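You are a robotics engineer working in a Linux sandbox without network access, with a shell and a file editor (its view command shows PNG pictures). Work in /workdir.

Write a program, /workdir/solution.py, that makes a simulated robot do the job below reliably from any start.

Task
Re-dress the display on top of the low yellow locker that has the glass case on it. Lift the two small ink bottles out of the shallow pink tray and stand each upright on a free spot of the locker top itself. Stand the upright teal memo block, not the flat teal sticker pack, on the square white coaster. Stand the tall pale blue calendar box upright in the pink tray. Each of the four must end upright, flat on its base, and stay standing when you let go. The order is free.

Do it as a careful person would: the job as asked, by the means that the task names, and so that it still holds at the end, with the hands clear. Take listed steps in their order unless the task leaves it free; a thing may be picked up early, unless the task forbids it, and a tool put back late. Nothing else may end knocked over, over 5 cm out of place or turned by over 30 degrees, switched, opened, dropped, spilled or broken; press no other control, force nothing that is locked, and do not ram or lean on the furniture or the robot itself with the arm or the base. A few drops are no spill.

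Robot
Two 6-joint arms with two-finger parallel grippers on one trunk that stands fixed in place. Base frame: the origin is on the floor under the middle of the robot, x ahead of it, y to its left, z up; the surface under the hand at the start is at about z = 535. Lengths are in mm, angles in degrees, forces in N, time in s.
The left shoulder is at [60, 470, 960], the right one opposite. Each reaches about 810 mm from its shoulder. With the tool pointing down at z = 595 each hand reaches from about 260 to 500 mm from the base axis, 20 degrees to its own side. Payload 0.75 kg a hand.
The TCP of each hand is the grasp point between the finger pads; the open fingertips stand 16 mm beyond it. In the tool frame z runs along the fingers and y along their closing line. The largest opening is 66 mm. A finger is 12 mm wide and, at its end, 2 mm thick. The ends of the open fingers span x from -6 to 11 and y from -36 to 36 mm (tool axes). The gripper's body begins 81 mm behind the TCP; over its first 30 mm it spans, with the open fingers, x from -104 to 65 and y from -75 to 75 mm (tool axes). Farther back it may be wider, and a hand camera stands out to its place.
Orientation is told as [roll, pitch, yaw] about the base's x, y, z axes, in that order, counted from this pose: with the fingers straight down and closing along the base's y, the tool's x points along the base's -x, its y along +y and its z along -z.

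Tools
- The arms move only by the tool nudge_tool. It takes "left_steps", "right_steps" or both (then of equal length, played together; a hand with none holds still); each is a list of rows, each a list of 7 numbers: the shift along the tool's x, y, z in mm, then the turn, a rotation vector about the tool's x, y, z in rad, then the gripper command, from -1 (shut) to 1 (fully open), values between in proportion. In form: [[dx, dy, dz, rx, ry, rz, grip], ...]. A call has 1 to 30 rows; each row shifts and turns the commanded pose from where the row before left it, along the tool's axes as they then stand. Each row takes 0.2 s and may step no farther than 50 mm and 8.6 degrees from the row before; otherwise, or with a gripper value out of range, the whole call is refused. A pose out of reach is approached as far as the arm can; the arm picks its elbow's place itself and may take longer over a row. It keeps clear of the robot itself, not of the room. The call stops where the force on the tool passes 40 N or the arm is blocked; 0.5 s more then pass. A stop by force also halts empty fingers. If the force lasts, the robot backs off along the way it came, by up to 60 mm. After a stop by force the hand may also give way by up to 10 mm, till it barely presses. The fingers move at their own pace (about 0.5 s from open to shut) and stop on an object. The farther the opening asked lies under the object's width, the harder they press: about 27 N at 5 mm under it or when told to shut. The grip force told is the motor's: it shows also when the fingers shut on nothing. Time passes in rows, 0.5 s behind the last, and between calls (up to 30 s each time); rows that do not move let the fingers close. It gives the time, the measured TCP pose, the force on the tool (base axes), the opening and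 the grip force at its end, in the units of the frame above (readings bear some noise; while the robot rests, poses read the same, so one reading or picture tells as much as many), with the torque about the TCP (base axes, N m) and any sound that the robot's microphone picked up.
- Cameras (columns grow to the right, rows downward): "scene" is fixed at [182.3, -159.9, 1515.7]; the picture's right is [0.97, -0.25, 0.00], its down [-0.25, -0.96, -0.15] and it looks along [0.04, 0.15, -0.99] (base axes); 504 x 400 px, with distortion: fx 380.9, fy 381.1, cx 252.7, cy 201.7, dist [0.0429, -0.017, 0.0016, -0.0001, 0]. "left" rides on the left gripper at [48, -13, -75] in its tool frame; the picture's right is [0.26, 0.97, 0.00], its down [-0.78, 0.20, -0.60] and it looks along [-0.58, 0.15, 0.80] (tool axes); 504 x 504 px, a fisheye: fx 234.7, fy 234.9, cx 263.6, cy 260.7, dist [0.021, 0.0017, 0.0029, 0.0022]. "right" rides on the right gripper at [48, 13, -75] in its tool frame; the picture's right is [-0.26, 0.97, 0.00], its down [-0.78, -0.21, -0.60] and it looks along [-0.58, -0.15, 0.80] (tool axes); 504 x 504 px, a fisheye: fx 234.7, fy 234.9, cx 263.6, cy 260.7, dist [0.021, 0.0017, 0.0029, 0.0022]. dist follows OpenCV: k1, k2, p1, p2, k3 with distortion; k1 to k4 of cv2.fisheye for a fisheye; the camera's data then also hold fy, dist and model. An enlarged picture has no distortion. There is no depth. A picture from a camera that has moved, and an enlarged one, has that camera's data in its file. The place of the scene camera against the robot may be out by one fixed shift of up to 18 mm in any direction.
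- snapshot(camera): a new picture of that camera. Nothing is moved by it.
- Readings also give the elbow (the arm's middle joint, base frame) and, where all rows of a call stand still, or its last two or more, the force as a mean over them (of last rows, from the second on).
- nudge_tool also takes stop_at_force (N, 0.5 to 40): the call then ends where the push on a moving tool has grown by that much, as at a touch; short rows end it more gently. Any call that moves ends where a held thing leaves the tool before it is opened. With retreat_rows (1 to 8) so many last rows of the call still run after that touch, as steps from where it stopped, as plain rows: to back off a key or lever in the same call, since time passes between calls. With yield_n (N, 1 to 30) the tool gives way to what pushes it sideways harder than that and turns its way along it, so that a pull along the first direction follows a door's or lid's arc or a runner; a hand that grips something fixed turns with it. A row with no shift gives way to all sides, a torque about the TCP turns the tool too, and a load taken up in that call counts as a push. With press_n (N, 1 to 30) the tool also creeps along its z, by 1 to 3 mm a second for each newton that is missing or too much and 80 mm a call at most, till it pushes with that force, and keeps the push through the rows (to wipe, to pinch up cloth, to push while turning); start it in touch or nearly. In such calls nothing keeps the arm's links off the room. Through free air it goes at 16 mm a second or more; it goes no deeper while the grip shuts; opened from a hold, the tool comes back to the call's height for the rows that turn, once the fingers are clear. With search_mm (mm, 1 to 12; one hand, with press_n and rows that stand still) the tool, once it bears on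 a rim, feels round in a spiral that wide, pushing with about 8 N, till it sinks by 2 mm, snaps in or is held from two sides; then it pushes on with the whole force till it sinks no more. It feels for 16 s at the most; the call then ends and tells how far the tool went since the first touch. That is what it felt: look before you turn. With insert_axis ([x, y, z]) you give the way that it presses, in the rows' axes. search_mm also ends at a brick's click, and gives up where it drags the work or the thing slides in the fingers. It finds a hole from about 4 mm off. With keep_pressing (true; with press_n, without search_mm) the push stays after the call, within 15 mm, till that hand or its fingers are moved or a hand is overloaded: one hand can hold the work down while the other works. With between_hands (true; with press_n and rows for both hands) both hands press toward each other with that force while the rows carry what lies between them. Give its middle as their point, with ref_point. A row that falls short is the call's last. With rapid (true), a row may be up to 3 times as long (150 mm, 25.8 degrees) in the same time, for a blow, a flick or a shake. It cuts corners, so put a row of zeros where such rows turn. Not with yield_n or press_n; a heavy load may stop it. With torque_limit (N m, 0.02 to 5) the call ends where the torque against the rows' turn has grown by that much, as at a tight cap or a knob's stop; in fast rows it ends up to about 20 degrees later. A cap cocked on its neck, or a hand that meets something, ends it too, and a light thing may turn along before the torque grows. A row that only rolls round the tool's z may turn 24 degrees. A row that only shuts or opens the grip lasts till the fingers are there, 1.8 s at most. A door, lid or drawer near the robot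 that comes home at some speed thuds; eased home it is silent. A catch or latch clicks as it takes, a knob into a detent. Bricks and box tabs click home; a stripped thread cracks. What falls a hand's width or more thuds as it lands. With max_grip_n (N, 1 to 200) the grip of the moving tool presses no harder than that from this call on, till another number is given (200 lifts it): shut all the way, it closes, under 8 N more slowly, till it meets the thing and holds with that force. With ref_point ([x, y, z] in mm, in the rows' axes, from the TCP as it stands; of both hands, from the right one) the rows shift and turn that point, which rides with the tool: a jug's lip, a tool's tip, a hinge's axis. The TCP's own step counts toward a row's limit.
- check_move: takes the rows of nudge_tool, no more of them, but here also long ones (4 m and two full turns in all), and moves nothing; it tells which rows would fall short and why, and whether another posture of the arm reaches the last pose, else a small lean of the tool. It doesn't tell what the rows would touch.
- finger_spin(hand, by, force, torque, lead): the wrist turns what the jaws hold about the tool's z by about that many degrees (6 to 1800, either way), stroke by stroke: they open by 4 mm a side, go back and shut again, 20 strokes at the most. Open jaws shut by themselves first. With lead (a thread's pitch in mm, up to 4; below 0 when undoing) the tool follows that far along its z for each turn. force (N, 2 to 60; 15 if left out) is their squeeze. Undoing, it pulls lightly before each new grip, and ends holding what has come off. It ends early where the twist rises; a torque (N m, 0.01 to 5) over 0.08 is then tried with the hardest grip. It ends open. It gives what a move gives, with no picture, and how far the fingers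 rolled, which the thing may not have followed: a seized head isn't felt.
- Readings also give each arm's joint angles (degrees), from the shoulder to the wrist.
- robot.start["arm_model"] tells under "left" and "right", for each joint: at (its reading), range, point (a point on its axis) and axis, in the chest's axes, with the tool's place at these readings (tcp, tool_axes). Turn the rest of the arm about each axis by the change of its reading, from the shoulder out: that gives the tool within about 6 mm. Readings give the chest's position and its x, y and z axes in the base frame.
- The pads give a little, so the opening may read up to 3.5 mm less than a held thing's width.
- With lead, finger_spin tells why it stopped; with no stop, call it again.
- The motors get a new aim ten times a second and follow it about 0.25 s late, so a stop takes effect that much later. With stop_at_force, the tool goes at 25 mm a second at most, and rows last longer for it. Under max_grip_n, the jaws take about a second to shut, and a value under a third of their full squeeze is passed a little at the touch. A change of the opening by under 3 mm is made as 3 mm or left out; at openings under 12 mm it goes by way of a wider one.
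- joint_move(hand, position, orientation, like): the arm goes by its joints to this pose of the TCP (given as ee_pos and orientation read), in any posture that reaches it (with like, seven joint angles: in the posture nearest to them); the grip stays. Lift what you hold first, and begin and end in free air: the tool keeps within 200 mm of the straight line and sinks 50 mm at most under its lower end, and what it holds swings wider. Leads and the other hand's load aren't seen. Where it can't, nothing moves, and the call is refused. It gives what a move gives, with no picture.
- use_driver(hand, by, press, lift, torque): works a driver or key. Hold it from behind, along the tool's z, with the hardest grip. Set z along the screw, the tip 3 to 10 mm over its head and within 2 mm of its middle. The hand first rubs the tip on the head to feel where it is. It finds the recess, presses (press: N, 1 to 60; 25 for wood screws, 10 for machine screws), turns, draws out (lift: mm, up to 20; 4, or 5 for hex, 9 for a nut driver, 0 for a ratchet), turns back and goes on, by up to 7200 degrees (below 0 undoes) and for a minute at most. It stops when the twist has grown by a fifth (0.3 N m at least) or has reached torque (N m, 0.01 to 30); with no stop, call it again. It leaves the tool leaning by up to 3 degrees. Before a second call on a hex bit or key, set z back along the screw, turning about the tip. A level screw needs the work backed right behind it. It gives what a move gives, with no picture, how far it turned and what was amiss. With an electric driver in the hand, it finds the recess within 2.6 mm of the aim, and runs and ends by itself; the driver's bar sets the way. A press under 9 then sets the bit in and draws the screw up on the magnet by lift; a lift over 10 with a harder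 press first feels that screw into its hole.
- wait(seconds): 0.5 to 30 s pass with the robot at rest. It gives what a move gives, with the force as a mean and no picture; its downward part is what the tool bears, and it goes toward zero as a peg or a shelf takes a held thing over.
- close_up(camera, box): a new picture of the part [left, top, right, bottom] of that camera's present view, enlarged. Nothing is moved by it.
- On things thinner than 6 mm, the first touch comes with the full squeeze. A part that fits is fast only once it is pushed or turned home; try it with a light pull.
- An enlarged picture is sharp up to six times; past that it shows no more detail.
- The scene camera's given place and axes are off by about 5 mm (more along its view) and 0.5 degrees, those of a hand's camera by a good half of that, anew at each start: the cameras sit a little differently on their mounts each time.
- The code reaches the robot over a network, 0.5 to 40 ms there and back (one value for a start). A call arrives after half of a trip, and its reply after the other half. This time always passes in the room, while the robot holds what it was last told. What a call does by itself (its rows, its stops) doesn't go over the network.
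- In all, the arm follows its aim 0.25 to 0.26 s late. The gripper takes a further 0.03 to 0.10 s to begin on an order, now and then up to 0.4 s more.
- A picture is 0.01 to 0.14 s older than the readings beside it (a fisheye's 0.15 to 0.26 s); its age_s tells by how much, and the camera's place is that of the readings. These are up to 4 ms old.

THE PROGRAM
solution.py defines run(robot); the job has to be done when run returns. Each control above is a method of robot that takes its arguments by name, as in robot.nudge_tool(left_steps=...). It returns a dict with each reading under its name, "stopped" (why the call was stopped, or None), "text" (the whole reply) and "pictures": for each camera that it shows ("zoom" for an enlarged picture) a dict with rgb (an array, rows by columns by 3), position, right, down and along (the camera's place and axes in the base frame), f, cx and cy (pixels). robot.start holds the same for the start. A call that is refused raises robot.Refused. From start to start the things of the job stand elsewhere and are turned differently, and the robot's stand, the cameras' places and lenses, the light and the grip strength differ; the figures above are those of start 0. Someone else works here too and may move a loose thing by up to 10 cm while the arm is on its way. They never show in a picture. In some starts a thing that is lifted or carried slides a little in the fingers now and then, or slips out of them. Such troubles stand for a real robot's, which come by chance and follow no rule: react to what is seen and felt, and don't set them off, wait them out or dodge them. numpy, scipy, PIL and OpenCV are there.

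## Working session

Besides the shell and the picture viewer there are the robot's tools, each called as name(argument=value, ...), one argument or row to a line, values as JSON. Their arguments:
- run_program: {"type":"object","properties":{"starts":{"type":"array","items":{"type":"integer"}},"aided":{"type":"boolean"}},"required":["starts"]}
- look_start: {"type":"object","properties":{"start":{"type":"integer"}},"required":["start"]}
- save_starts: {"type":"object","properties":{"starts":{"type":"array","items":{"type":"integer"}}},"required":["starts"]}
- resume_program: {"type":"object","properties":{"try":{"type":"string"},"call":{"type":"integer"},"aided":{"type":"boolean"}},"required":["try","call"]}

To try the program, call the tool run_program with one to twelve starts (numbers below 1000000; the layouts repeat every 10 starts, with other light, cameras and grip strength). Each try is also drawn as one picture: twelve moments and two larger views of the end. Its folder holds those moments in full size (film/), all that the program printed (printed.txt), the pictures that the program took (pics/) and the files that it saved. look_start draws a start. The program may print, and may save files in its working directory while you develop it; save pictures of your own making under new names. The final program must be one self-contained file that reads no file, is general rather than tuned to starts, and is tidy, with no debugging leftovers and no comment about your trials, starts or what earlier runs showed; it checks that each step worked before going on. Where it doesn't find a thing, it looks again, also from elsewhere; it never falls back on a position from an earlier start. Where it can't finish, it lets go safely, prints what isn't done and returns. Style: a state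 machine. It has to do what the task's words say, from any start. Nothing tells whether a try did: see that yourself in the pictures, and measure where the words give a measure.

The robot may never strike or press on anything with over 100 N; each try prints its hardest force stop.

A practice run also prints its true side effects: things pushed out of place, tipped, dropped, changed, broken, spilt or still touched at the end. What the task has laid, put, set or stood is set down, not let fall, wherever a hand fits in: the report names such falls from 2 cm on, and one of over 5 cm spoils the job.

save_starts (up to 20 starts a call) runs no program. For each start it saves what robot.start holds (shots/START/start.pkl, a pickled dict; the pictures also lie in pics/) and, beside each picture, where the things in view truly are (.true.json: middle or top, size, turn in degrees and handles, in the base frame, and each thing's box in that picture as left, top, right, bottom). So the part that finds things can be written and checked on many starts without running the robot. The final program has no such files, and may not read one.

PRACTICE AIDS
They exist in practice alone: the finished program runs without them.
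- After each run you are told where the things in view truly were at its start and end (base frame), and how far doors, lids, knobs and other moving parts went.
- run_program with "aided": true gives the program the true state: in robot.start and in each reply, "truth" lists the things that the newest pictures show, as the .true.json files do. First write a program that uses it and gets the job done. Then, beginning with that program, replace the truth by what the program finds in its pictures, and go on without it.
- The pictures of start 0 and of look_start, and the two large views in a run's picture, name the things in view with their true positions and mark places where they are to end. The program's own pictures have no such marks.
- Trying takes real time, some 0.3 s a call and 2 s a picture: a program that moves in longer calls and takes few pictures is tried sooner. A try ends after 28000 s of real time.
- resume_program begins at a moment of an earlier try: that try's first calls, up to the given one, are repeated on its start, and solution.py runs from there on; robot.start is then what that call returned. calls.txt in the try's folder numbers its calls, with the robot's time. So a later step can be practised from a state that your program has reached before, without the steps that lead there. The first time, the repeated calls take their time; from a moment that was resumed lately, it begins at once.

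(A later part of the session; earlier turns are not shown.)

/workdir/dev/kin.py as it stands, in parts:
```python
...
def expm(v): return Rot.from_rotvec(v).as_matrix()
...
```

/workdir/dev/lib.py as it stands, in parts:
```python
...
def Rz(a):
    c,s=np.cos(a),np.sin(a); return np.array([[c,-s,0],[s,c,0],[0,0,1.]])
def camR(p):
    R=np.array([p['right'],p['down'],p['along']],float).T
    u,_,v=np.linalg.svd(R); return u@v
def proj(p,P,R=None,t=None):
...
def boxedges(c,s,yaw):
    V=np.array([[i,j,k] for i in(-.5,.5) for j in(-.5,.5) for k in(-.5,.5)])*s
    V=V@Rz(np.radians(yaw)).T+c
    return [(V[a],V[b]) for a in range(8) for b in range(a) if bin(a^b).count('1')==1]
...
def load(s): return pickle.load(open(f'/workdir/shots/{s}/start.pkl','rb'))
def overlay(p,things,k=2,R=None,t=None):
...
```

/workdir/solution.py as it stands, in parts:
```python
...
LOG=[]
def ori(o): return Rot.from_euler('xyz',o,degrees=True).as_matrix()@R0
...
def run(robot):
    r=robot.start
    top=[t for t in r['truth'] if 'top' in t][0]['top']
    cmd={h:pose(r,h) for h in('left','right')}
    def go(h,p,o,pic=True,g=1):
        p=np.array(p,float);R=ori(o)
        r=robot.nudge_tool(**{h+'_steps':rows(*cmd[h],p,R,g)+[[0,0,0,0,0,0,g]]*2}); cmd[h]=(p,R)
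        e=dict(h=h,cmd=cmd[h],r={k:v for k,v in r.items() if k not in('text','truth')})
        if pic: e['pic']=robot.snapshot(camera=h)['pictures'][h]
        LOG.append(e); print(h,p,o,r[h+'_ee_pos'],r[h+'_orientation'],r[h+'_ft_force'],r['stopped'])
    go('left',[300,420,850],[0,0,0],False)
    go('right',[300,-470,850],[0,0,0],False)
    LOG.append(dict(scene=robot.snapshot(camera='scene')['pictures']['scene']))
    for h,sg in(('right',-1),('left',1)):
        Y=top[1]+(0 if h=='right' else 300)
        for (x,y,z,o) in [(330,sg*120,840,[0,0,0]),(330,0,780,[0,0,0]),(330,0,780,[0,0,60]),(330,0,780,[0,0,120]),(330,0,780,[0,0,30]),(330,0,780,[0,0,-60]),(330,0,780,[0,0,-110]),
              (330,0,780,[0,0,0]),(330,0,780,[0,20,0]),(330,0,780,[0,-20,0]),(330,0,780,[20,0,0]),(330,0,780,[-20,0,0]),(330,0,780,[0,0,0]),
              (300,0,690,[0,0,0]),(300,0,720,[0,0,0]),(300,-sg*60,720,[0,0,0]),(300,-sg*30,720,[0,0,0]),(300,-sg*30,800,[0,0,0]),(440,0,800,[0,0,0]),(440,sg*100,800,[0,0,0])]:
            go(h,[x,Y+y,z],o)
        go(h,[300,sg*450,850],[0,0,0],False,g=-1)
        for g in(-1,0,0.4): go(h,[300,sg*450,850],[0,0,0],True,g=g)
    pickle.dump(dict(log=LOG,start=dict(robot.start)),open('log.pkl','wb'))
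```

View /workdir/view/o.png

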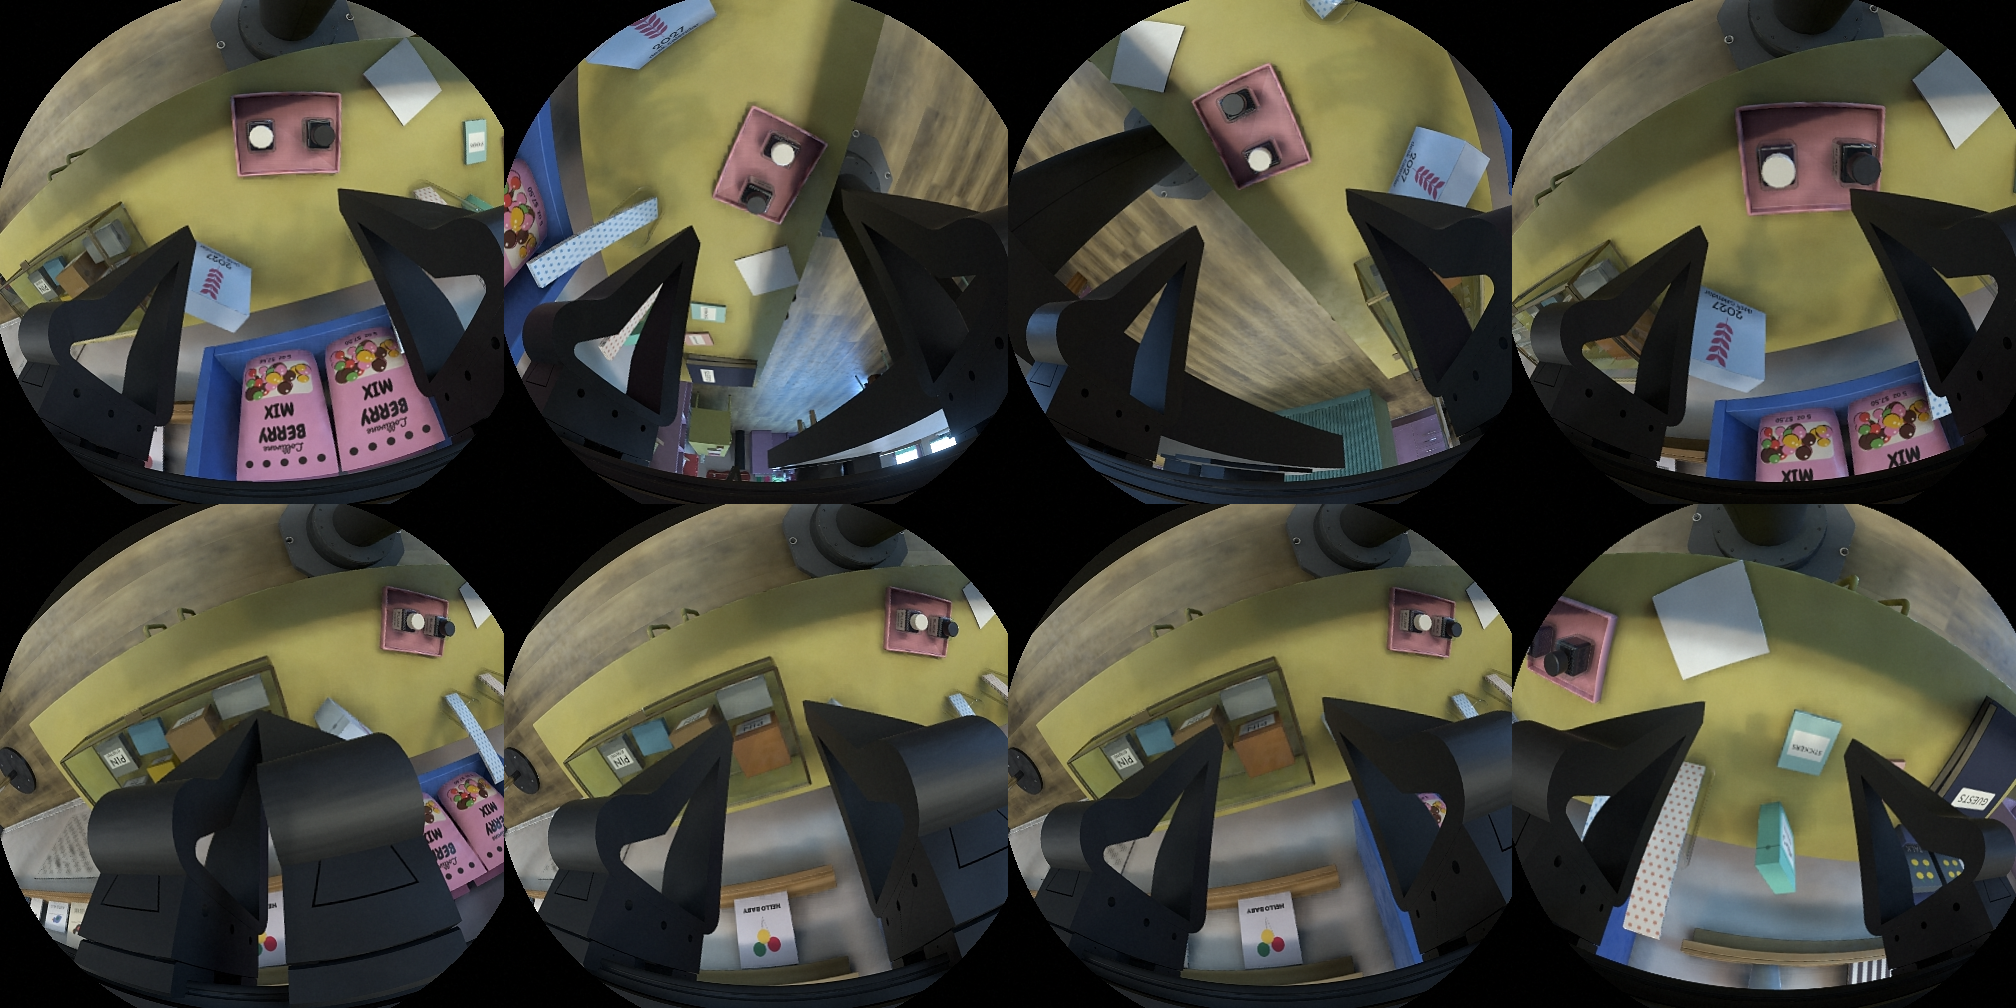

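```bash
cd /workdir; cat > dev/fit0.py <<'E'
import sys; sys.path.insert(0,'dev')
from lib import *; from kin import *
LAY=json.load(open('/workdir/dev/layouts.json'))
def things(s):
    L=LAY[str(s%10)]; top=[t for t in L if 'top' in t][0]['top']
    out=[t for t in L if t['name'] in('memo block','coaster','boxed desk calendar','nib drying tray')]
    out+=[dict(name='steal',centre=[top[0]+13,top[1]+356,539],size=[55,75,8],yaw=-90),dict(name='spink',centre=[top[0]+41,top[1]+473,539],size=[55,75,8],yaw=-75)]
    return out,top
def chroma(rgb):
    f=cv2.GaussianBlur(rgb.astype(np.float32),(0,0),0.7)+6
    L=np.log(f); return L[...,0]-L[...,1],L[...,2]-L[...,1],L[...,1]
def yref(a,b,g):
    m=(b<-0.35)&(np.abs(a-0.07)<0.2)&(g>np.log(50))
    m&=g>=np.percentile(g[m],40)
    return np.median(a[m]),np.median(b[m]),np.median(g[m])
def sil(t,eye,n=10):
    R=Rz(np.radians(t['yaw'])); h=np.array(t['size'])/2; e=(eye-t['centre'])@R; P=[];T=[]
    for k in range(3):
        i,j=(k+1)%3,(k+2)%3
        for si in(-1,1):
            for sj in(-1,1):
                if (si*e[i]>h[i])!=(sj*e[j]>h[j]) and h[k]>10:
                    p=np.zeros((n,3));p[:,i]=si*h[i];p[:,j]=sj*h[j];p[:,k]=np.linspace(-.85,.85,n)*h[k];P.append(p);T.append(np.tile(np.eye(3)[k],(n,1)))
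    return np.vstack(P)@R.T+t['centre'],np.vstack(T)@R.T
def samp(im,uv): return cv2.remap(im,uv[...,0].astype(np.float32),uv[...,1].astype(np.float32),cv2.INTER_LINEAR,borderValue=0)
def fit(p,TH,piv,x0=None):
    a,b,g=chroma(p['rgb']); a0,b0,g0=yref(a,b,g)
    ok=(g>np.log(38))
    Y=(np.clip((b0*0.45-b)/0.15+.5,0,1)*ok).astype(np.float32); N=((1-Y)*ok).astype(np.float32)
    R0_=camR(p);t0=np.array(p['position']); x=np.zeros(6) if x0 is None else x0.copy()
    def pose(x): Q=expm(x[3:]); return Q@R0_,piv+Q@(t0-piv)+x[:3]
    sg=np.r_[[10]*3,[.08]*3]; lin=(p['rgb'].astype(np.float32)/255)
    for L in(24,24,16,10,6,4,3,3):
        R,t=pose(x); PP=[];UU=[];NN=[];ID=[]
        for k,th in enumerate(TH):
            P,T=sil(th,t); u=proj(p,P,R,t); d=proj(p,P+T,R,t)-u; n=np.c_[d[:,1],-d[:,0]]; n/=np.linalg.norm(n,axis=1)[:,None]
            n*=np.sign(((proj(p,P+(P-th['centre'])*.01,R,t)-u)*n).sum(1))[:,None]
            s=np.arange(-L-3,L+3.1,.5); uv=u[:,None]+n[:,None]*s[None,:,None]
            y=samp(Y,uv);m=samp(N,uv)
            e=np.minimum((m[:,:-12]+m[:,2:-10]+m[:,4:-8])/3,(y[:,12:]+y[:,10:-2]+y[:,8:-4])/3)+.3*(m[:,5:-7]+y[:,7:-5])/2
            sc=s[6:-6]; i=np.argmax(e*(1-.3*np.abs(sc)/L),1); good=e[np.arange(len(u)),i]>.85
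            s0=sc[i]; ss=np.arange(-3,3.1,.5); c=samp(lin,u[:,None]+n[:,None]*(s0[:,None]+ss)[...,None])
            ci,co=c[:,:2].mean(1),c[:,-2:].mean(1); al=((c-co[:,None])*(ci-co)[:,None]).sum(2)/(((ci-co)**2).sum(1)[:,None]+1e-6)
            s1=s0-2.25+.5*np.clip(al[:,2:-2],0,1).sum(1)
            PP.append(P[good]);UU.append((u+n*s1[:,None])[good]);NN.append(n[good]);ID+=[k]*good.sum()
        P,U,n=map(np.vstack,(PP,UU,NN))
        def res(x): return ((proj(p,P,*pose(x))-U)*n).sum(1)
        for it in range(4):
            r=res(x); J=np.stack([(res(x+np.eye(6)[i]*sg[i]*1e-3)-r)/(sg[i]*1e-3) for i in range(6)],1)
            w=1/(1+(r/max(.7,L/5))**2)**2; H=(J.T*w)@J+np.diag(1/sg**2); x=x-np.linalg.solve(H,(J.T*w)@r+x/sg**2)
    r=res(x)
    return x,pose(x),np.sqrt(np.diag(np.linalg.inv(H))),(np.abs(r)<1).sum(),np.median(np.abs(r)),(a,b,g,a0,b0,g0)
if __name__=='__main__':
  np.set_printoptions(precision=1,suppress=True,linewidth=200)
  OUT=[]
  for s in (1,3,8):
    D=pickle.load(open(f'runs/005_start{s}/log.pkl','rb')); TH,top=things(s); x={}
    for e in D['log']:
        if 'pic' not in e: continue
        h=e['h']; piv=np.array(e['r'][h+'_ee_pos'])
        x[h],_,sd,n,med,_=fit(e['pic'],TH,piv,x.get(h))
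        OUT.append(dict(s=s,h=h,x=x[h],sd=sd,n=n,r=e['r'],cmd=e['cmd']))
        if s!=3: print(s,h[0],piv.round(0),np.round(e['r'][h+'_orientation']),'| d',x[h][:3],np.degrees(x[h][3:]),'sd %.1f %.1f'%(sd[:3].max(),np.degrees(sd[3:]).max()),n,round(med,2))
  pickle.dump(OUT,open('dev/err.pkl','wb'))
E
python3 dev/fit0.py | sed 's/  */ /g'
```

```text
1 r [ 331. -262. 844.] [ 0. -0. 0.] | d [-0.6 16.1 5.2] [ 1.3 -1.6 -1.7] sd 2.7 0.4 131 0.42
1 r [ 333. -142. 784.] [ 0. -0. 0.] | d [-3.5 10.5 2. ] [ 3.1 -1.5 -1.5] sd 1.3 0.3 147 0.26
1 r [ 332. -141. 784.] [-0. -0. 60.] | d [-4.3 7.9 8.2] [ 2.9 -0. -1.7] sd 2.5 0.6 118 0.41
1 r [ 333. -141. 783.] [ -1. 0. 120.] | d [-8.1 1.7 3.2] [ 2.7 -1.4 -1.5] sd 2.0 0.4 101 0.5
1 r [ 333. -141. 783.] [-0. -0. 30.] | d [-5.5 9.2 1.8] [ 3.1 -1.1 -1.6] sd 1.9 0.5 93 0.2
1 r [ 333. -141. 783.] [ 1. -0. -60.] | d [-0.2 11.8 2. ] [ 2.3 -2.2 -1.5] sd 1.9 0.5 86 0.24
1 r [ 333. -141. 783.] [ 1. 0. -110.] | d [3.5 8.5 2.3] [ 2. -1.7 -1.5] sd 1.8 0.4 100 0.27
1 r [ 332. -141. 783.] [ 0. -0. -0.] | d [-3.2 10.8 2.3] [ 3.1 -1.5 -1.5] sd 1.4 0.3 143 0.29
1 r [ 331. -141. 784.] [ 0. 19. 0.] | d [-3.8 9.9 -0.1] [ 2.1 -2.7 -1.8] sd 1.7 0.4 131 0.36
1 r [ 332. -144. 773.] [ -2. -20. 0.] | d [-10. 12.2 0.8] [ 3.6 0.1 -0.7] sd 1.6 0.4 118 0.32
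1 r [ 332. -140. 778.] [20. -0. 0.] | d [1.2 5.2 5.4] [ 1.5 -2.1 -2.5] sd 1.9 0.4 112 0.51
1 r [ 332. -142. 784.] [-20. -1. 0.] | d [-9. 13.8 -5.5] [ 3. -2. -0.9] sd 1.8 0.4 99 0.28
1 r [ 330. -143. 772.] [-2. 0. -0.] | d [-3.8 10.8 1.7] [ 3.1 -1.6 -1.5] sd 1.4 0.3 135 0.32
1 r [ 307. -138. 698.] [ 0. -1. -0.] | d [-2.4 7.4 0.5] [ 3.6 -1.4 -1.1] sd 1.4 0.4 96 0.52
1 r [ 302. -144. 712.] [-1. 0. -0.] | d [-2. 7.4 0.1] [ 3.6 -1.4 -1.1] sd 1.4 0.4 108 0.4
1 r [305. -82. 723.] [-0. -1. 0.] | d [ 2.8 16.6 5.9] [ 1.9 1.2 -1.8] sd 1.5 0.4 102 0.47
1 r [ 300. -115. 709.] [-2. 0. -0.] | d [-3.5 10.3 1.3] [ 3.3 -1.3 -1.3] sd 1.5 0.4 91 0.38
1 r [ 301. -114. 790.] [-2. 0. -0.] | d [-5.4 11.5 2.1] [ 3.2 -1.5 -1.4] sd 1.6 0.4 157 0.23
1 r [ 439. -141. 805.] [-0. -1. 0.] | d [-4.3 10.4 1.9] [ 2.8 -2.1 -1.5] sd 1.3 0.3 140 0.41
1 r [ 438. -240. 791.] [-1. 1. 0.] | d [-3.6 12.9 5.5] [ 1.5 -2.6 -1.9] sd 2.1 0.5 80 0.36
1 r [ 301. -449. 850.] [ 0. -0. 0.] | d [-2.1 10. 5.7] [ 0.2 -3.2 -1.7] sd 4.3 0.7 78 0.29
1 r [ 302. -449. 851.] [ 0. -0. 0.] | d [ 0.4 11. 3.3] [ 0.3 -3. -1.6] sd 5.2 0.8 54 0.42
1 r [ 302. -449. 850.] [ 0. -0. 0.] | d [-0.1 10.9 3.8] [ 0.2 -3.1 -1.6] sd 5.5 0.8 52 0.49
1 l [330. 280. 845.] [-0. -1. 0.] | d [ 3. -2.4 1.3] [ 1.7 -3.1 -8.3] sd 3.3 0.5 166 0.37
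1 l [331. 161. 785.] [-0. -0. 0.] | d [-2.4 -5.3 -1.2] [ 1.1 -3.8 -8.2] sd 1.7 0.4 126 0.37
1 l [332. 160. 785.] [-1. -0. 60.] | d [ 0.3 -7.1 -1.5] [ 1.8 -3. -7.9] sd 1.8 0.4 113 0.26
1 l [332. 159. 785.] [ -0. 1. 120.] | d [-3.8 -4.2 -1.5] [ 1.1 -3.4 -8.3] sd 1.6 0.4 111 0.25
1 l [332. 159. 785.] [-1. -0. 30.] | d [-1.6 -5.1 -1.2] [ 1. -3.6 -8.1] sd 1.8 0.4 119 0.31
1 l [332. 159. 785.] [ 0. -1. -60.] | d [-1.4 -7.4 -0.6] [ 0.9 -3.4 -8.2] sd 2.0 0.4 165 0.26
1 l [332. 159. 785.] [ 1. 0. -110.] | d [-2.6 -5.5 -1.9] [ 0.5 -3.2 -8.3] sd 2.2 0.5 126 0.53
1 l [331. 159. 784.] [-0. -0. -0.] | d [-1.5 -5.9 -1.2] [ 1. -3.6 -8.3] sd 1.8 0.4 122 0.36
1 l [331. 159. 785.] [-0. 19. -0.] | d [-0.3 3.5 -4.9] [-0.6 -3.7 -7.8] sd 2.2 0.5 107 0.46
1 l [331. 164. 772.] [ 1. -20. -0.] | d [ -6. -12.9 1.6] [ 1.7 -2.1 -8.8] sd 1.5 0.4 148 0.31
1 l [330. 159. 785.] [20. -1. 0.] | d [ 1.8 -10.2 -1.3] [ 1.5 -2. -7.8] sd 1.9 0.5 118 0.29
1 l [327. 161. 773.] [-19. 1. 0.] | d [ 1.3 0.8 -6.6] [ 0.8 -3.9 -7.9] sd 2.3 0.6 106 0.43
1 l [332. 160. 786.] [-0. -1. 0.] | d [-2.3 -5.9 -1.4] [ 1. -3.7 -8.2] sd 1.7 0.4 127 0.33
1 l [306. 157. 698.] [-0. -1. 0.] | d [-2.9 -4.1 -1.1] [-0.5 -3.2 -8.9] sd 1.1 0.4 97 0.39
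1 l [300. 162. 713.] [ 1. 0. -0.] | d [-2.1 -3.4 -0.7] [-0.5 -2.9 -8.9] sd 1.2 0.4 97 0.41
1 l [304. 101. 725.] [-0. -1. -0.] | d [ 7.1 -1.2 -0.2] [-1.4 -0.8 -8.8] sd 2.3 0.7 85 0.31
1 l [298. 133. 711.] [1. 0. 0.] | d [-2.6 -2.9 -1.6] [-0.7 -3.2 -8.8] sd 1.2 0.4 91 0.49
1 l [299. 133. 790.] [1. 0. 0.] | d [-1.2 -6.1 -1.9] [ 0.7 -3.5 -8.2] sd 1.8 0.4 122 0.28
1 l [440. 160. 806.] [-0. -1. 0.] | d [-0. -6.4 0.2] [ 2.2 -3.8 -7.6] sd 1.7 0.3 151 0.3
1 l [437. 260. 792.] [1. 1. 0.] | d [-2.7 -5. 2.3] [ 2.3 -3.9 -7.9] sd 2.3 0.5 131 0.3
1 l [300. 448. 849.] [-0. 0. 0.] | d [-14.6 2.7 1. ] [ 2.9 -3.6 -7.1] sd 3.2 0.4 121 0.59
1 l [300. 448. 849.] [-0. 0. 0.] | d [ 3.6 8.9 -6.1] [ 1.6 -1.5 -7.9] sd 4.2 0.5 92 0.39
1 l [299. 448. 849.] [-0. 0. 0.] | d [ 3.9 9. -5.4] [ 1.7 -1.4 -7.9] sd 5.0 0.6 85 0.41
8 r [ 330. -311. 842.] [ 1. -0. -0.] | d [ 3.6 -3.7 -0.5] [ 2.3 2.5 -3.3] sd 2.2 0.4 132 0.32
8 r [ 330. -192. 784.] [ 0. -0. 0.] | d [ 4.2 -5.9 0.3] [ 1.4 2.8 -3.4] sd 1.6 0.4 117 0.32
8 r [ 331. -190. 783.] [-0. -0. 60.] | d [ 3.2 -2.2 1.2] [ 1.5 2.9 -3.7] sd 1.5 0.4 130 0.37
8 r [ 332. -190. 783.] [ -0. 0. 120.] | d [ 0.3 -2.1 0.3] [ 1.7 3.1 -3.5] sd 2.2 0.5 111 0.35
8 r [ 332. -189. 783.] [-0. -1. 30.] | d [ 3.9 -4.6 0.2] [ 1.5 2.7 -3.6] sd 2.2 0.5 89 0.29
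8 r [ 332. -189. 783.] [ 1. 0. -60.] | d [ 2.4 -6.7 -0.3] [ 0.7 2.9 -3.7] sd 1.8 0.4 83 0.24
8 r [ 332. -189. 783.] [ 0. 0. -110.] | d [-0.3 -8. 0.6] [ 1.3 3.2 -3.6] sd 1.8 0.4 78 0.17
8 r [ 332. -190. 783.] [ 0. -0. -0.] | d [ 4.9 -5.7 0.5] [ 1.3 2.9 -3.4] sd 1.5 0.3 117 0.3
8 r [ 330. -190. 783.] [ 0. 20. 0.] | d [ 4.2 -1.4 2.6] [ 2.2 2.7 -3.1] sd 2.0 0.5 97 0.19
8 r [ 330. -193. 772.] [ -1. -20. 0.] | d [ 7.6 -12.6 -0.7] [ 0.2 2.1 -4.6] sd 1.6 0.4 87 0.26
8 r [ 328. -190. 779.] [20. 0. 0.] | d [ 8.8 -3.6 2. ] [ 2.2 2.3 -3.4] sd 1.5 0.4 129 0.48
8 r [ 331. -191. 783.] [-20. -0. -0.] | d [ 1.4 -5.1 -0.6] [ 0.7 2.9 -3.7] sd 1.7 0.4 90 0.28
8 r [ 328. -192. 772.] [-1. 1. 0.] | d [ 6.3 -6. 1. ] [ 1.3 3.2 -3.4] sd 1.6 0.4 108 0.35
8 r [ 305. -186. 695.] [ 1. -1. 0.] | d [ 5.2 -8.7 -0. ] [ 1.1 2. -3.8] sd 1.6 0.6 63 0.24
8 r [ 300. -192. 711.] [-1. 0. 0.] | d [ 4.4 -8. -0.3] [ 1.2 2. -3.8] sd 1.7 0.6 67 0.24
8 r [ 303. -130. 723.] [ 0. -0. 0.] | d [ 4.5 -7.5 0.6] [ 1. 2.4 -3.6] sd 0.9 0.3 111 0.35
8 r [ 298. -162. 710.] [-1. 1. 0.] | d [ 7.8 -2.8 0.1] [-0.6 3.4 -4.1] sd 1.2 0.4 71 0.35
8 r [ 297. -163. 789.] [-1. 1. 0.] | d [10.6 -1.7 2.2] [ 0. 4.5 -3.6] sd 1.8 0.4 107 0.48
8 r [ 439. -189. 802.] [ 0. -0. 0.] | d [ 0.2 -1.1 0. ] [ 1.7 2. -2.9] sd 1.1 0.3 121 0.4
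8 r [ 437. -289. 789.] [-0. 2. 0.] | d [ 3.1 -0.9 0.5] [ 1.9 2.4 -3.2] sd 0.9 0.2 94 0.29
8 r [ 302. -447. 846.] [0. 1. 0.] | d [-3.1 0.9 -6. ] [ 3.1 -0. -3.8] sd 5.8 0.9 54 0.22
8 r [ 301. -447. 845.] [0. 1. 0.] | d [-3.6 0.5 -5.6] [ 3.2 -0.1 -3.8] sd 6.3 1.0 35 0.24
8 r [ 301. -448. 845.] [1. 1. 0.] | d [-2.6 1.9 -0.2] [ 2.6 0.4 -4. ] sd 6.6 1.1 36 0.81
8 l [329. 230. 845.] [-1. -0. 0.] | d [-5.4 0.5 0.3] [-0.6 1.1 -0.1] sd 2.2 0.4 175 0.35
8 l [331. 110. 785.] [-1. -0. 0.] | d [ 0.2 4. -0.3] [-0.3 1.7 -0.4] sd 1.7 0.4 168 0.32
8 l [330. 110. 786.] [-0. 0. 60.] | d [ 5.5 -2.2 -0.3] [ 1.1 2.4 -0.3] sd 2.8 0.6 105 0.29
8 l [331. 109. 786.] [ 0. 1. 120.] | d [ 0.7 2.6 -0.9] [ 0.6 1.2 -0.5] sd 1.9 0.4 142 0.35
8 l [331. 109. 785.] [-1. 0. 30.] | d [3. 0.5 0.1] [ 0.6 1.8 -0.1] sd 2.1 0.5 140 0.34
8 l [331. 109. 785.] [ -0. -1. -60.] | d [-0.9 4.1 0.1] [-0.1 1.7 -0.4] sd 1.8 0.4 191 0.3
8 l [330. 109. 784.] [ 0. -1. -110.] | d [ 0.1 5.1 -2.2] [-0.2 2. -0.3] sd 1.5 0.3 185 0.37
8 l [331. 109. 784.] [-0. -0. -0.] | d [0.7 4.3 0.1] [-0.4 1.9 -0.4] sd 1.7 0.4 159 0.33
8 l [329. 108. 785.] [-1. 20. -0.] | d [2.9 2.2 2.6] [-1.6 2.4 -0.6] sd 2.4 0.5 134 0.23
8 l [330. 114. 772.] [ 1. -19. 0.] | d [-0.7 5.7 -2.8] [1.2 0.3 0.4] sd 1.6 0.4 130 0.34
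8 l [329. 109. 786.] [19. -0. -0.] | d [0.7 2.6 0.4] [ 0.3 2.9 -0.4] sd 2.1 0.5 126 0.32
8 l [327. 111. 772.] [-19. 1. 0.] | d [-0.5 2. -0.2] [-0.8 0.5 -0.3] sd 1.6 0.3 178 0.34
8 l [330. 110. 786.] [-1. -0. 0.] | d [1. 4.1 0.1] [-0.4 1.8 -0.4] sd 1.6 0.3 163 0.32
8 l [304. 106. 698.] [-1. -0. 0.] | d [ 2. 5. -0.3] [-0.1 1.7 -0. ] sd 1.0 0.3 113 0.33
8 l [299. 112. 712.] [0. 1. 0.] | d [ 1.9 4.6 -0.1] [-0. 1.8 -0.1] sd 1.1 0.3 115 0.39
8 l [302. 50. 726.] [-1. -0. 0.] | d [ 1.7 5. -0.2] [-0.2 1.8 -0.5] sd 1.0 0.3 127 0.36
8 l [297. 83. 709.] [1. 1. 0.] | d [ 1.5 4.5 -0.2] [ 0. 1.8 -0.2] sd 1.0 0.3 123 0.3
8 l [298. 84. 789.] [1. 1. 0.] | d [1.5 4.7 0.8] [-0.3 2.1 -0.6] sd 1.6 0.4 140 0.25
8 l [438. 108. 805.] [-1. -0. 0.] | d [-3. 2.1 0.5] [-0.6 1.1 -0.9] sd 1.7 0.4 173 0.26
8 l [435. 210. 788.] [0. 2. 0.] | d [-1.3 2.3 0.6] [-1. 1.6 -0.4] sd 2.5 0.5 121 0.38
8 l [300. 447. 846.] [-1. 1. 0.] | d [-4.9 -2.4 1.1] [-1.7 0.7 0. ] sd 2.8 0.3 125 0.37
8 l [299. 447. 846.] [-1. 1. 0.] | d [-4.9 -1.7 0.4] [-1.9 0.5 -0.2] sd 3.0 0.4 122 0.62
8 l [299. 448. 846.] [-1. 1. 0.] | d [-5.5 -2.3 0.3] [-1.8 0.5 -0. ] sd 2.9 0.4 119 0.35
```

```bash
cd /workdir; cat > dev/col2.py <<'E'
import sys; sys.path.insert(0,'dev')
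from fit0 import *
np.set_printoptions(precision=2,suppress=True,linewidth=200)
S={}; Y=[]
def add(k,v): S.setdefault(k,[]).append(v)
for s in range(60):
    st=load(s); TH,top=things(s)
    for c,p in st['pictures'].items():
        piv=np.array(st[c+'_ee_pos']) if c!='scene' else np.array(p['position'])
        try: x,(R,t),sd,n,med,(a,b,g,a0,b0,g0)=fit(p,TH,piv)
        except Exception as e: continue
        Y.append((a0,b0,np.exp(g0)))
        if n<60 or med>.5: continue
        F=np.dstack([a-a0,b-b0,g-g0,g]).astype(np.float32)
        def take(k,P):
            uv=proj(p,P,R,t); f=samp(F,uv[None])[0]; f=f[f[:,3]>np.log(30)]
            if len(f)>len(P)*.9 and f[:,2].std()<.5 and f[:,1].std()<.12: add(k,np.r_[np.median(f,0)[:3],np.median(f[:,1])/-b0,np.exp(np.median(f[:,3]))])
        for th in TH:
            Q=Rz(np.radians(th['yaw'])); h=np.array(th['size'])/2; e=(t-th['centre'])@Q; u=np.linspace(-.7,.7,9)
            nm=th['name'][:6]
            if nm=='nib dr':
                for sg in(-1,1): take(nm,np.c_[u*h[0],u*0+sg*42,u*0-3]@Q.T+th['centre'])
            elif nm in('steal','spink'):
                for sg in(-1,1): take(nm,np.c_[u*h[0],u*0+sg*29,u*0+4]@Q.T+th['centre'])
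            else:
                take(nm+' top',np.c_[u*h[0],u*0,u*0+h[2]]@Q.T+th['centre'])
                if h[2]>20:
                    if abs(e[1])>h[1]+60: take(nm+' side',np.c_[u*h[0],u*0+np.sign(e[1])*h[1],u*0+h[2]*.8]@Q.T+th['centre'])
                    if abs(e[0])>h[0]+60: take(nm+' end',np.c_[u*0+np.sign(e[0])*h[0],u*0,u*h[2]]@Q.T+th['centre'])
        for yy in(-120,100,250): take('front',np.c_[np.full(9,top[0]-135),top[1]+yy+np.arange(9)*3,np.full(9,535)])
        for yy in(-150,300): take('rear',np.c_[np.full(9,top[0]+190),top[1]+yy+np.arange(9)*3,np.full(9,535)])
        if c!='scene':
            for yy in(-150,300): take('behind',np.c_[np.full(9,top[0]+240),top[1]+yy+np.arange(9)*3,np.full(9,535)])
            for yy in(-150,300): take('floor',np.c_[np.full(9,top[0]-180),top[1]+yy+np.arange(9)*3,np.full(9,535)])
q=[2,10,50,90,98]
print('yref',np.percentile(Y,q,axis=0).T)
for k in sorted(S):
    v=np.array(S[k]); P=np.percentile(v,q,axis=0).T; print('%-12s %3d a'%(k,len(v)),P[0],'b',P[1],'b/b0',P[3],'g',P[2])
E
python3 dev/col2.py
```

```text
yref [[  0.04   0.07   0.1    0.14   0.17]
 [ -0.64  -0.61  -0.56  -0.51  -0.47]
 [123.29 134.05 153.33 176.61 195.97]]
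behind       185 a [-0.24 -0.14 -0.    0.01  0.02] b [-0.    0.09  0.29  0.6   0.66] b/b0 [-0.    0.18  0.52  1.07  1.25] g [-1.57 -1.46 -0.4  -0.16 -0.05]
boxed  end    62 a [-0.25 -0.23 -0.18 -0.12 -0.06] b [0.46 0.53 0.65 0.74 0.76] b/b0 [0.83 0.92 1.2  1.33 1.36] g [-1.41 -0.56 -0.01  0.07  0.09]
boxed  side   71 a [-0.21 -0.2  -0.16 -0.09 -0.06] b [0.46 0.51 0.65 0.71 0.74] b/b0 [0.81 0.88 1.16 1.27 1.41] g [-1.48 -0.8  -0.07  0.08  0.15]
boxed  top   112 a [-0.15 -0.15 -0.14 -0.13 -0.06] b [0.51 0.54 0.58 0.61 0.63] b/b0 [0.9  0.95 1.03 1.1  1.18] g [-1.45  0.01  0.28  0.37  0.4 ]
coaste top   136 a [-0.14 -0.13 -0.09 -0.06 -0.05] b [0.42 0.44 0.51 0.6  0.63] b/b0 [0.79 0.82 0.92 1.06 1.11] g [-0.46 -0.36  0.26  0.38  0.41]
floor         90 a [-0.22 -0.15 -0.    0.05  0.07] b [0.21 0.23 0.3  0.58 0.65] b/b0 [0.35 0.41 0.55 1.07 1.18] g [-1.22 -1.09 -0.61 -0.34 -0.2 ]
front        319 a [-0.12 -0.08 -0.02  0.01  0.29] b [0.01 0.02 0.09 0.49 0.6 ] b/b0 [0.01 0.04 0.16 0.87 1.05] g [-0.89 -0.81 -0.5  -0.1   0.16]
memo b end    78 a [-0.53 -0.5  -0.44 -0.05 -0.03] b [0.22 0.29 0.36 0.53 0.59] b/b0 [0.41 0.5  0.65 0.92 1.03] g [-1.5  -1.14 -0.22  0.13  0.23]
memo b side   87 a [-0.55 -0.48 -0.45 -0.38 -0.15] b [0.27 0.29 0.34 0.53 0.58] b/b0 [0.48 0.51 0.61 0.94 1.02] g [-0.96 -0.38 -0.18  0.16  0.22]
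memo b top    95 a [-0.51 -0.49 -0.47 -0.44 -0.41] b [0.37 0.39 0.44 0.46 0.47] b/b0 [0.68 0.72 0.77 0.84 0.87] g [-0.1   0.    0.12  0.23  0.32]
nib dr       282 a [0.15 0.22 0.26 0.28 0.3 ] b [0.44 0.47 0.52 0.55 0.63] b/b0 [0.81 0.86 0.92 1.01 1.17] g [-1.25 -0.42 -0.17 -0.07 -0.04]
rear         280 a [-0.34 -0.14 -0.    0.01  0.02] b [-0.09 -0.07 -0.03  0.58  0.63] b/b0 [-0.17 -0.13 -0.05  1.04  1.16] g [-1.55 -1.34 -0.25  0.01  0.16]
spink        209 a [-0.07 -0.06  0.11  0.13  0.13] b [0.38 0.4  0.44 0.48 0.5 ] b/b0 [0.68 0.73 0.79 0.88 0.93] g [-1.47 -1.28  0.06  0.17  0.23]
steal        238 a [-0.26 -0.25 -0.23 -0.07 -0.05] b [0.41 0.42 0.47 0.49 0.51] b/b0 [0.75 0.76 0.83 0.9  0.98] g [-1.3  -1.08  0.12  0.23  0.28]
```

```bash
cd /workdir; python3 - <<'E'
s=open('solution.py').read()
i=s.index("    go('left',[300,420,850]")
s=s[:i].replace("; print(h,p,o,r[h+'_ee_pos'],r[h+'_orientation'],r[h+'_ft_force'],r['stopped'])","")+'''    def zoom(h,box): LOG.append(dict(zoom=robot.close_up(camera=h,box=box)['pictures']['zoom']))
    go('right',[380,-200,800],[0,0,90],False)
    go('left',[380,60,780],[0,0,0],False)
    go('right',[380,-200,780],[30,0,0],False)
    R=ori([0,-45,90]); 
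    go('right',[380,-160,760],[0,-45,90]); zoom('right',[150,150,380,380])
    go('left',[380,60,780],[0,0,90],False)
    go('right',[380,-160,760],[0,-45,90]); zoom('right',[150,150,380,380])
    go('left',[330,300,820],[0,0,0],False)
    go('right',[380,-160,800],[0,0,50],False)
    go('right',[400,-98,660],[0,0,-41]); zoom('right',[160,60,340,240])
    go('right',[400,-98,740],[0,0,-41],False)
    go('right',[330,-170,740],[0,0,49],False)
    go('right',[320,-150,630],[0,0,49]); zoom('right',[170,140,350,320])
    go('right',[320,-150,800],[0,0,49],False)
    go('right',[300,-450,850],[0,0,0],False)
    go('left',[470,250,800],[0,0,-60]);go('left',[470,250,800],[0,0,0]);go('left',[430,150,800],[0,-20,0])
    pickle.dump(dict(log=LOG,start=dict(robot.start)),open('log.pkl','wb'))
'''
open('solution.py','w').write(s)
E
```

```text
(no output)
```

run_program(
  starts=[1],
  aided=true,
)

```text
start 1: the program ran to its end; ended at 45 s after 28 calls; force stops 0; side effects: none; picture: runs/006_start1/film.png
truly, at the start (base frame, mm): ink bottle middle [381.0, -101.0, 567.0], turned -131.0 degrees; near locker top top [420.0, -140.0, 535.0], turned -90.0 degrees; ink bottle middle [329.0, -55.0, 567.0], turned -131.0 degrees; memo block middle [538.0, 235.0, 585.0], turned 161.0 degrees; coaster middle [315.0, 111.0, 537.0], turned 70.0 degrees; boxed desk calendar middle [477.0, -250.0, 590.0], turned 158.0 degrees; nib drying tray middle [355.0, -78.0, 542.0], turned -41.0 degrees; candy pouch middle [655.0, -212.0, 750.0], turned -91.0 degrees; wooden bookmark middle [520.0, 85.0, 640.0], turned -90.0 degrees; wooden bookmark middle [523.0, 85.0, 640.0], turned -90.0 degrees; wooden bookmark middle [526.0, 85.0, 640.0], turned -90.0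 degrees; candy pouch middle [654.0, -84.0, 750.0], turned -89.0 degrees; candy pouch middle [721.0, -217.0, 750.0], turned -91.0 degrees; display glass middle [510.0, 85.0, 600.0], turned 0.0 degrees; potted plant middle [723.0, 242.0, 767.0], turned 85.0 degrees; wooden bookmark middle [569.0, -24.0, 633.0], turned -90.0 degrees
truly, at the end (base frame, mm): ink bottle middle [381.0, -101.0, 567.0], turned -131.0 degrees; near locker top top [420.0, -140.0, 535.0], turned -90.0 degrees; ink bottle middle [329.0, -55.0, 567.0], turned -131.0 degrees; memo block middle [538.0, 235.0, 585.0], turned 161.0 degrees; coaster middle [315.0, 111.0, 537.0], turned 70.0 degrees; boxed desk calendar middle [477.0, -250.0, 590.0], turned 158.0 degrees; nib drying tray middle [355.0, -78.0, 542.0], turned -41.0 degrees; wooden bookmark middle [520.0, 85.0, 640.0], turned -90.0 degrees; wooden bookmark middle [523.0, 85.0, 640.0], turned -90.0 degrees; wooden bookmark middle [526.0, 85.0, 640.0], turned -90.0 degrees; display glass middle [510.0, 85.0, 600.0], turned 0.0 degrees; sticker pack middle [433.0, 216.0, 539.0], turned -90.0 degrees; wooden bookmark middle [569.0, -24.0, 633.0], turned -90.0 degrees; wooden bookmark middle [571.0, -24.0, 632.0], turned -90.0 degrees; wooden bookmark middle [574.0, -24.0, 633.0], turned -90.0 degrees; glass display case lid middle [459.0, -580.0, 633.0], turned to -0.0 degrees (shut 0.0, open 100.0)
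truly, parts that move: glass display case lid turns from 0 (shut) to 100 (open) degrees: -0 at the start, -0 to -0 on the way, -0 at the end
```

```bash
cd /workdir; cat > dev/v.py <<'E'
import sys; sys.path.insert(0,'dev')
from lib import *
D=pickle.load(open(sorted(glob.glob('runs/*_start1/log.pkl'))[-1],'rb')); P=[e.get('pic') or e.get('zoom') for e in D['log'] if 'pic' in e or 'zoom' in e]
ims=[cv2.resize(np.ascontiguousarray(P[i]['rgb'][:,:,::-1]),(504,504)) for i in (0,1,3,4,5,6,7,8)]
cv2.imwrite('view/o.png',np.vstack([np.hstack(ims[:4]),np.hstack(ims[4:])]))
E
python3 dev/v.py
```

```text
(no output)
```

View /workdir/view/o.png

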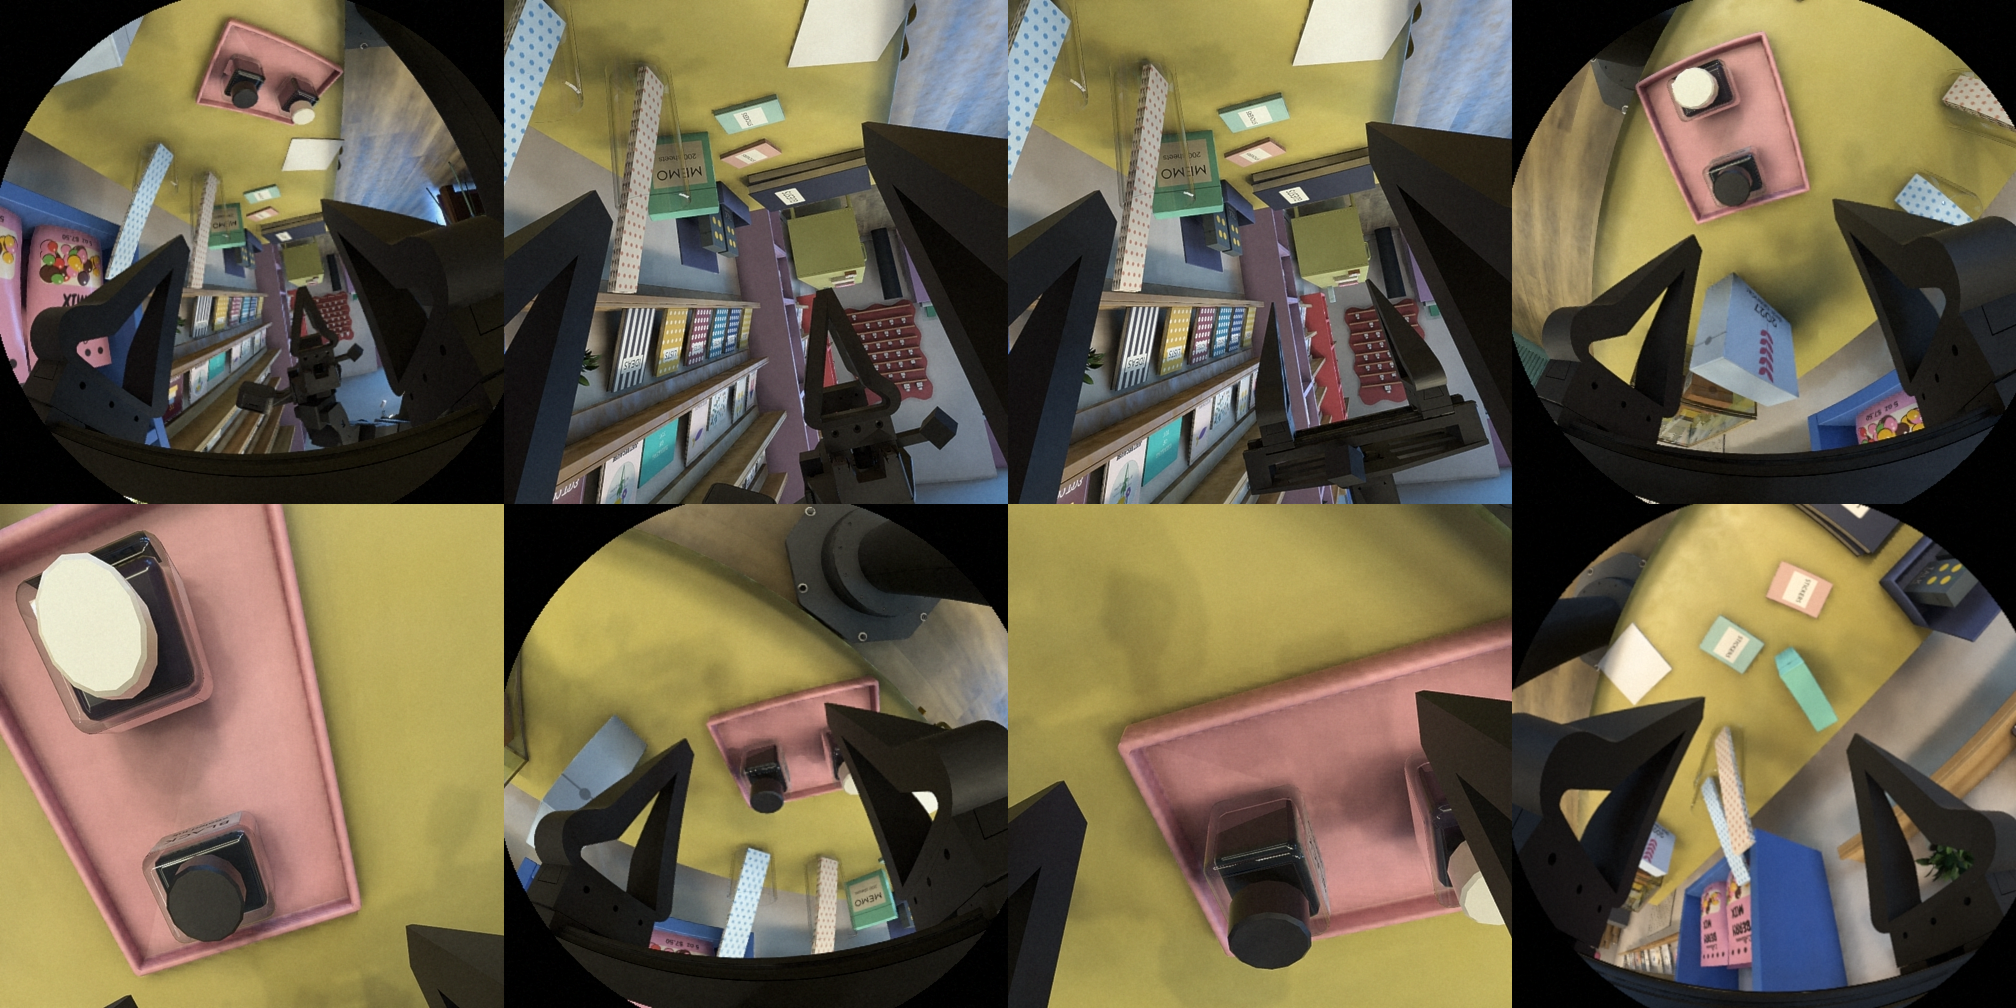

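```bash
cd /workdir; cat > dev/v.py <<'E'
import sys; sys.path.insert(0,'dev')
from fit0 import *
D=pickle.load(open('runs/006_start1/log.pkl','rb')); L=[e for e in D['log'] if 'pic' in e or 'zoom' in e]
TH,top=things(1); B=[t for t in LAY['1'] if t['name']=='ink bottle']
def line(im,p,P,R,t,k,col): cv2.polylines(im,[np.int32(((proj(p,P,R,t)+.5)*k-.5)*16)],False,col,1,cv2.LINE_AA,4)
ims=[]
for i in (4,6):
    e=L[i]; piv=np.array(e['r']['right_ee_pos']); x,(R,t),sd,n,med,_=fit(e['pic'],TH,piv,np.r_[-3,8,1,np.radians([3.5,-1.4,-1.2])]); print(x[:3],np.degrees(x[3:]),n,med)
    p=L[i+1]['zoom']; k=2; im=overlay(p,B+TH[:0]+[t_ for t_ in TH if 'tray' in t_['name']],k,R,t)
    for b in B:
        c=np.array(b['centre'])-[0,0,28]; a=np.linspace(0,6.3,40)
        for z in (56,40): line(im,p,c+np.c_[13*np.cos(a),13*np.sin(a),a*0+z],R,t,k,(0,255,0))
        for u,v in boxedges(c+[0,0,17],np.array([36,28,26]),b['yaw']): line(im,p,np.array([u,v]),R,t,k,(255,255,0))
    ims.append(im)
cv2.imwrite('view/o.png',np.hstack(ims))
E
python3 dev/v.py
```

```text
[1.01633004 9.95590643 5.21914674] [ 3.36858653 -1.87652864 -1.69742838] 82 0.16192521049769487
[-4.39877243  8.71120593  4.71372154] [ 1.93369047  0.45475797 -2.25898754] 48 0.768463610922097
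```

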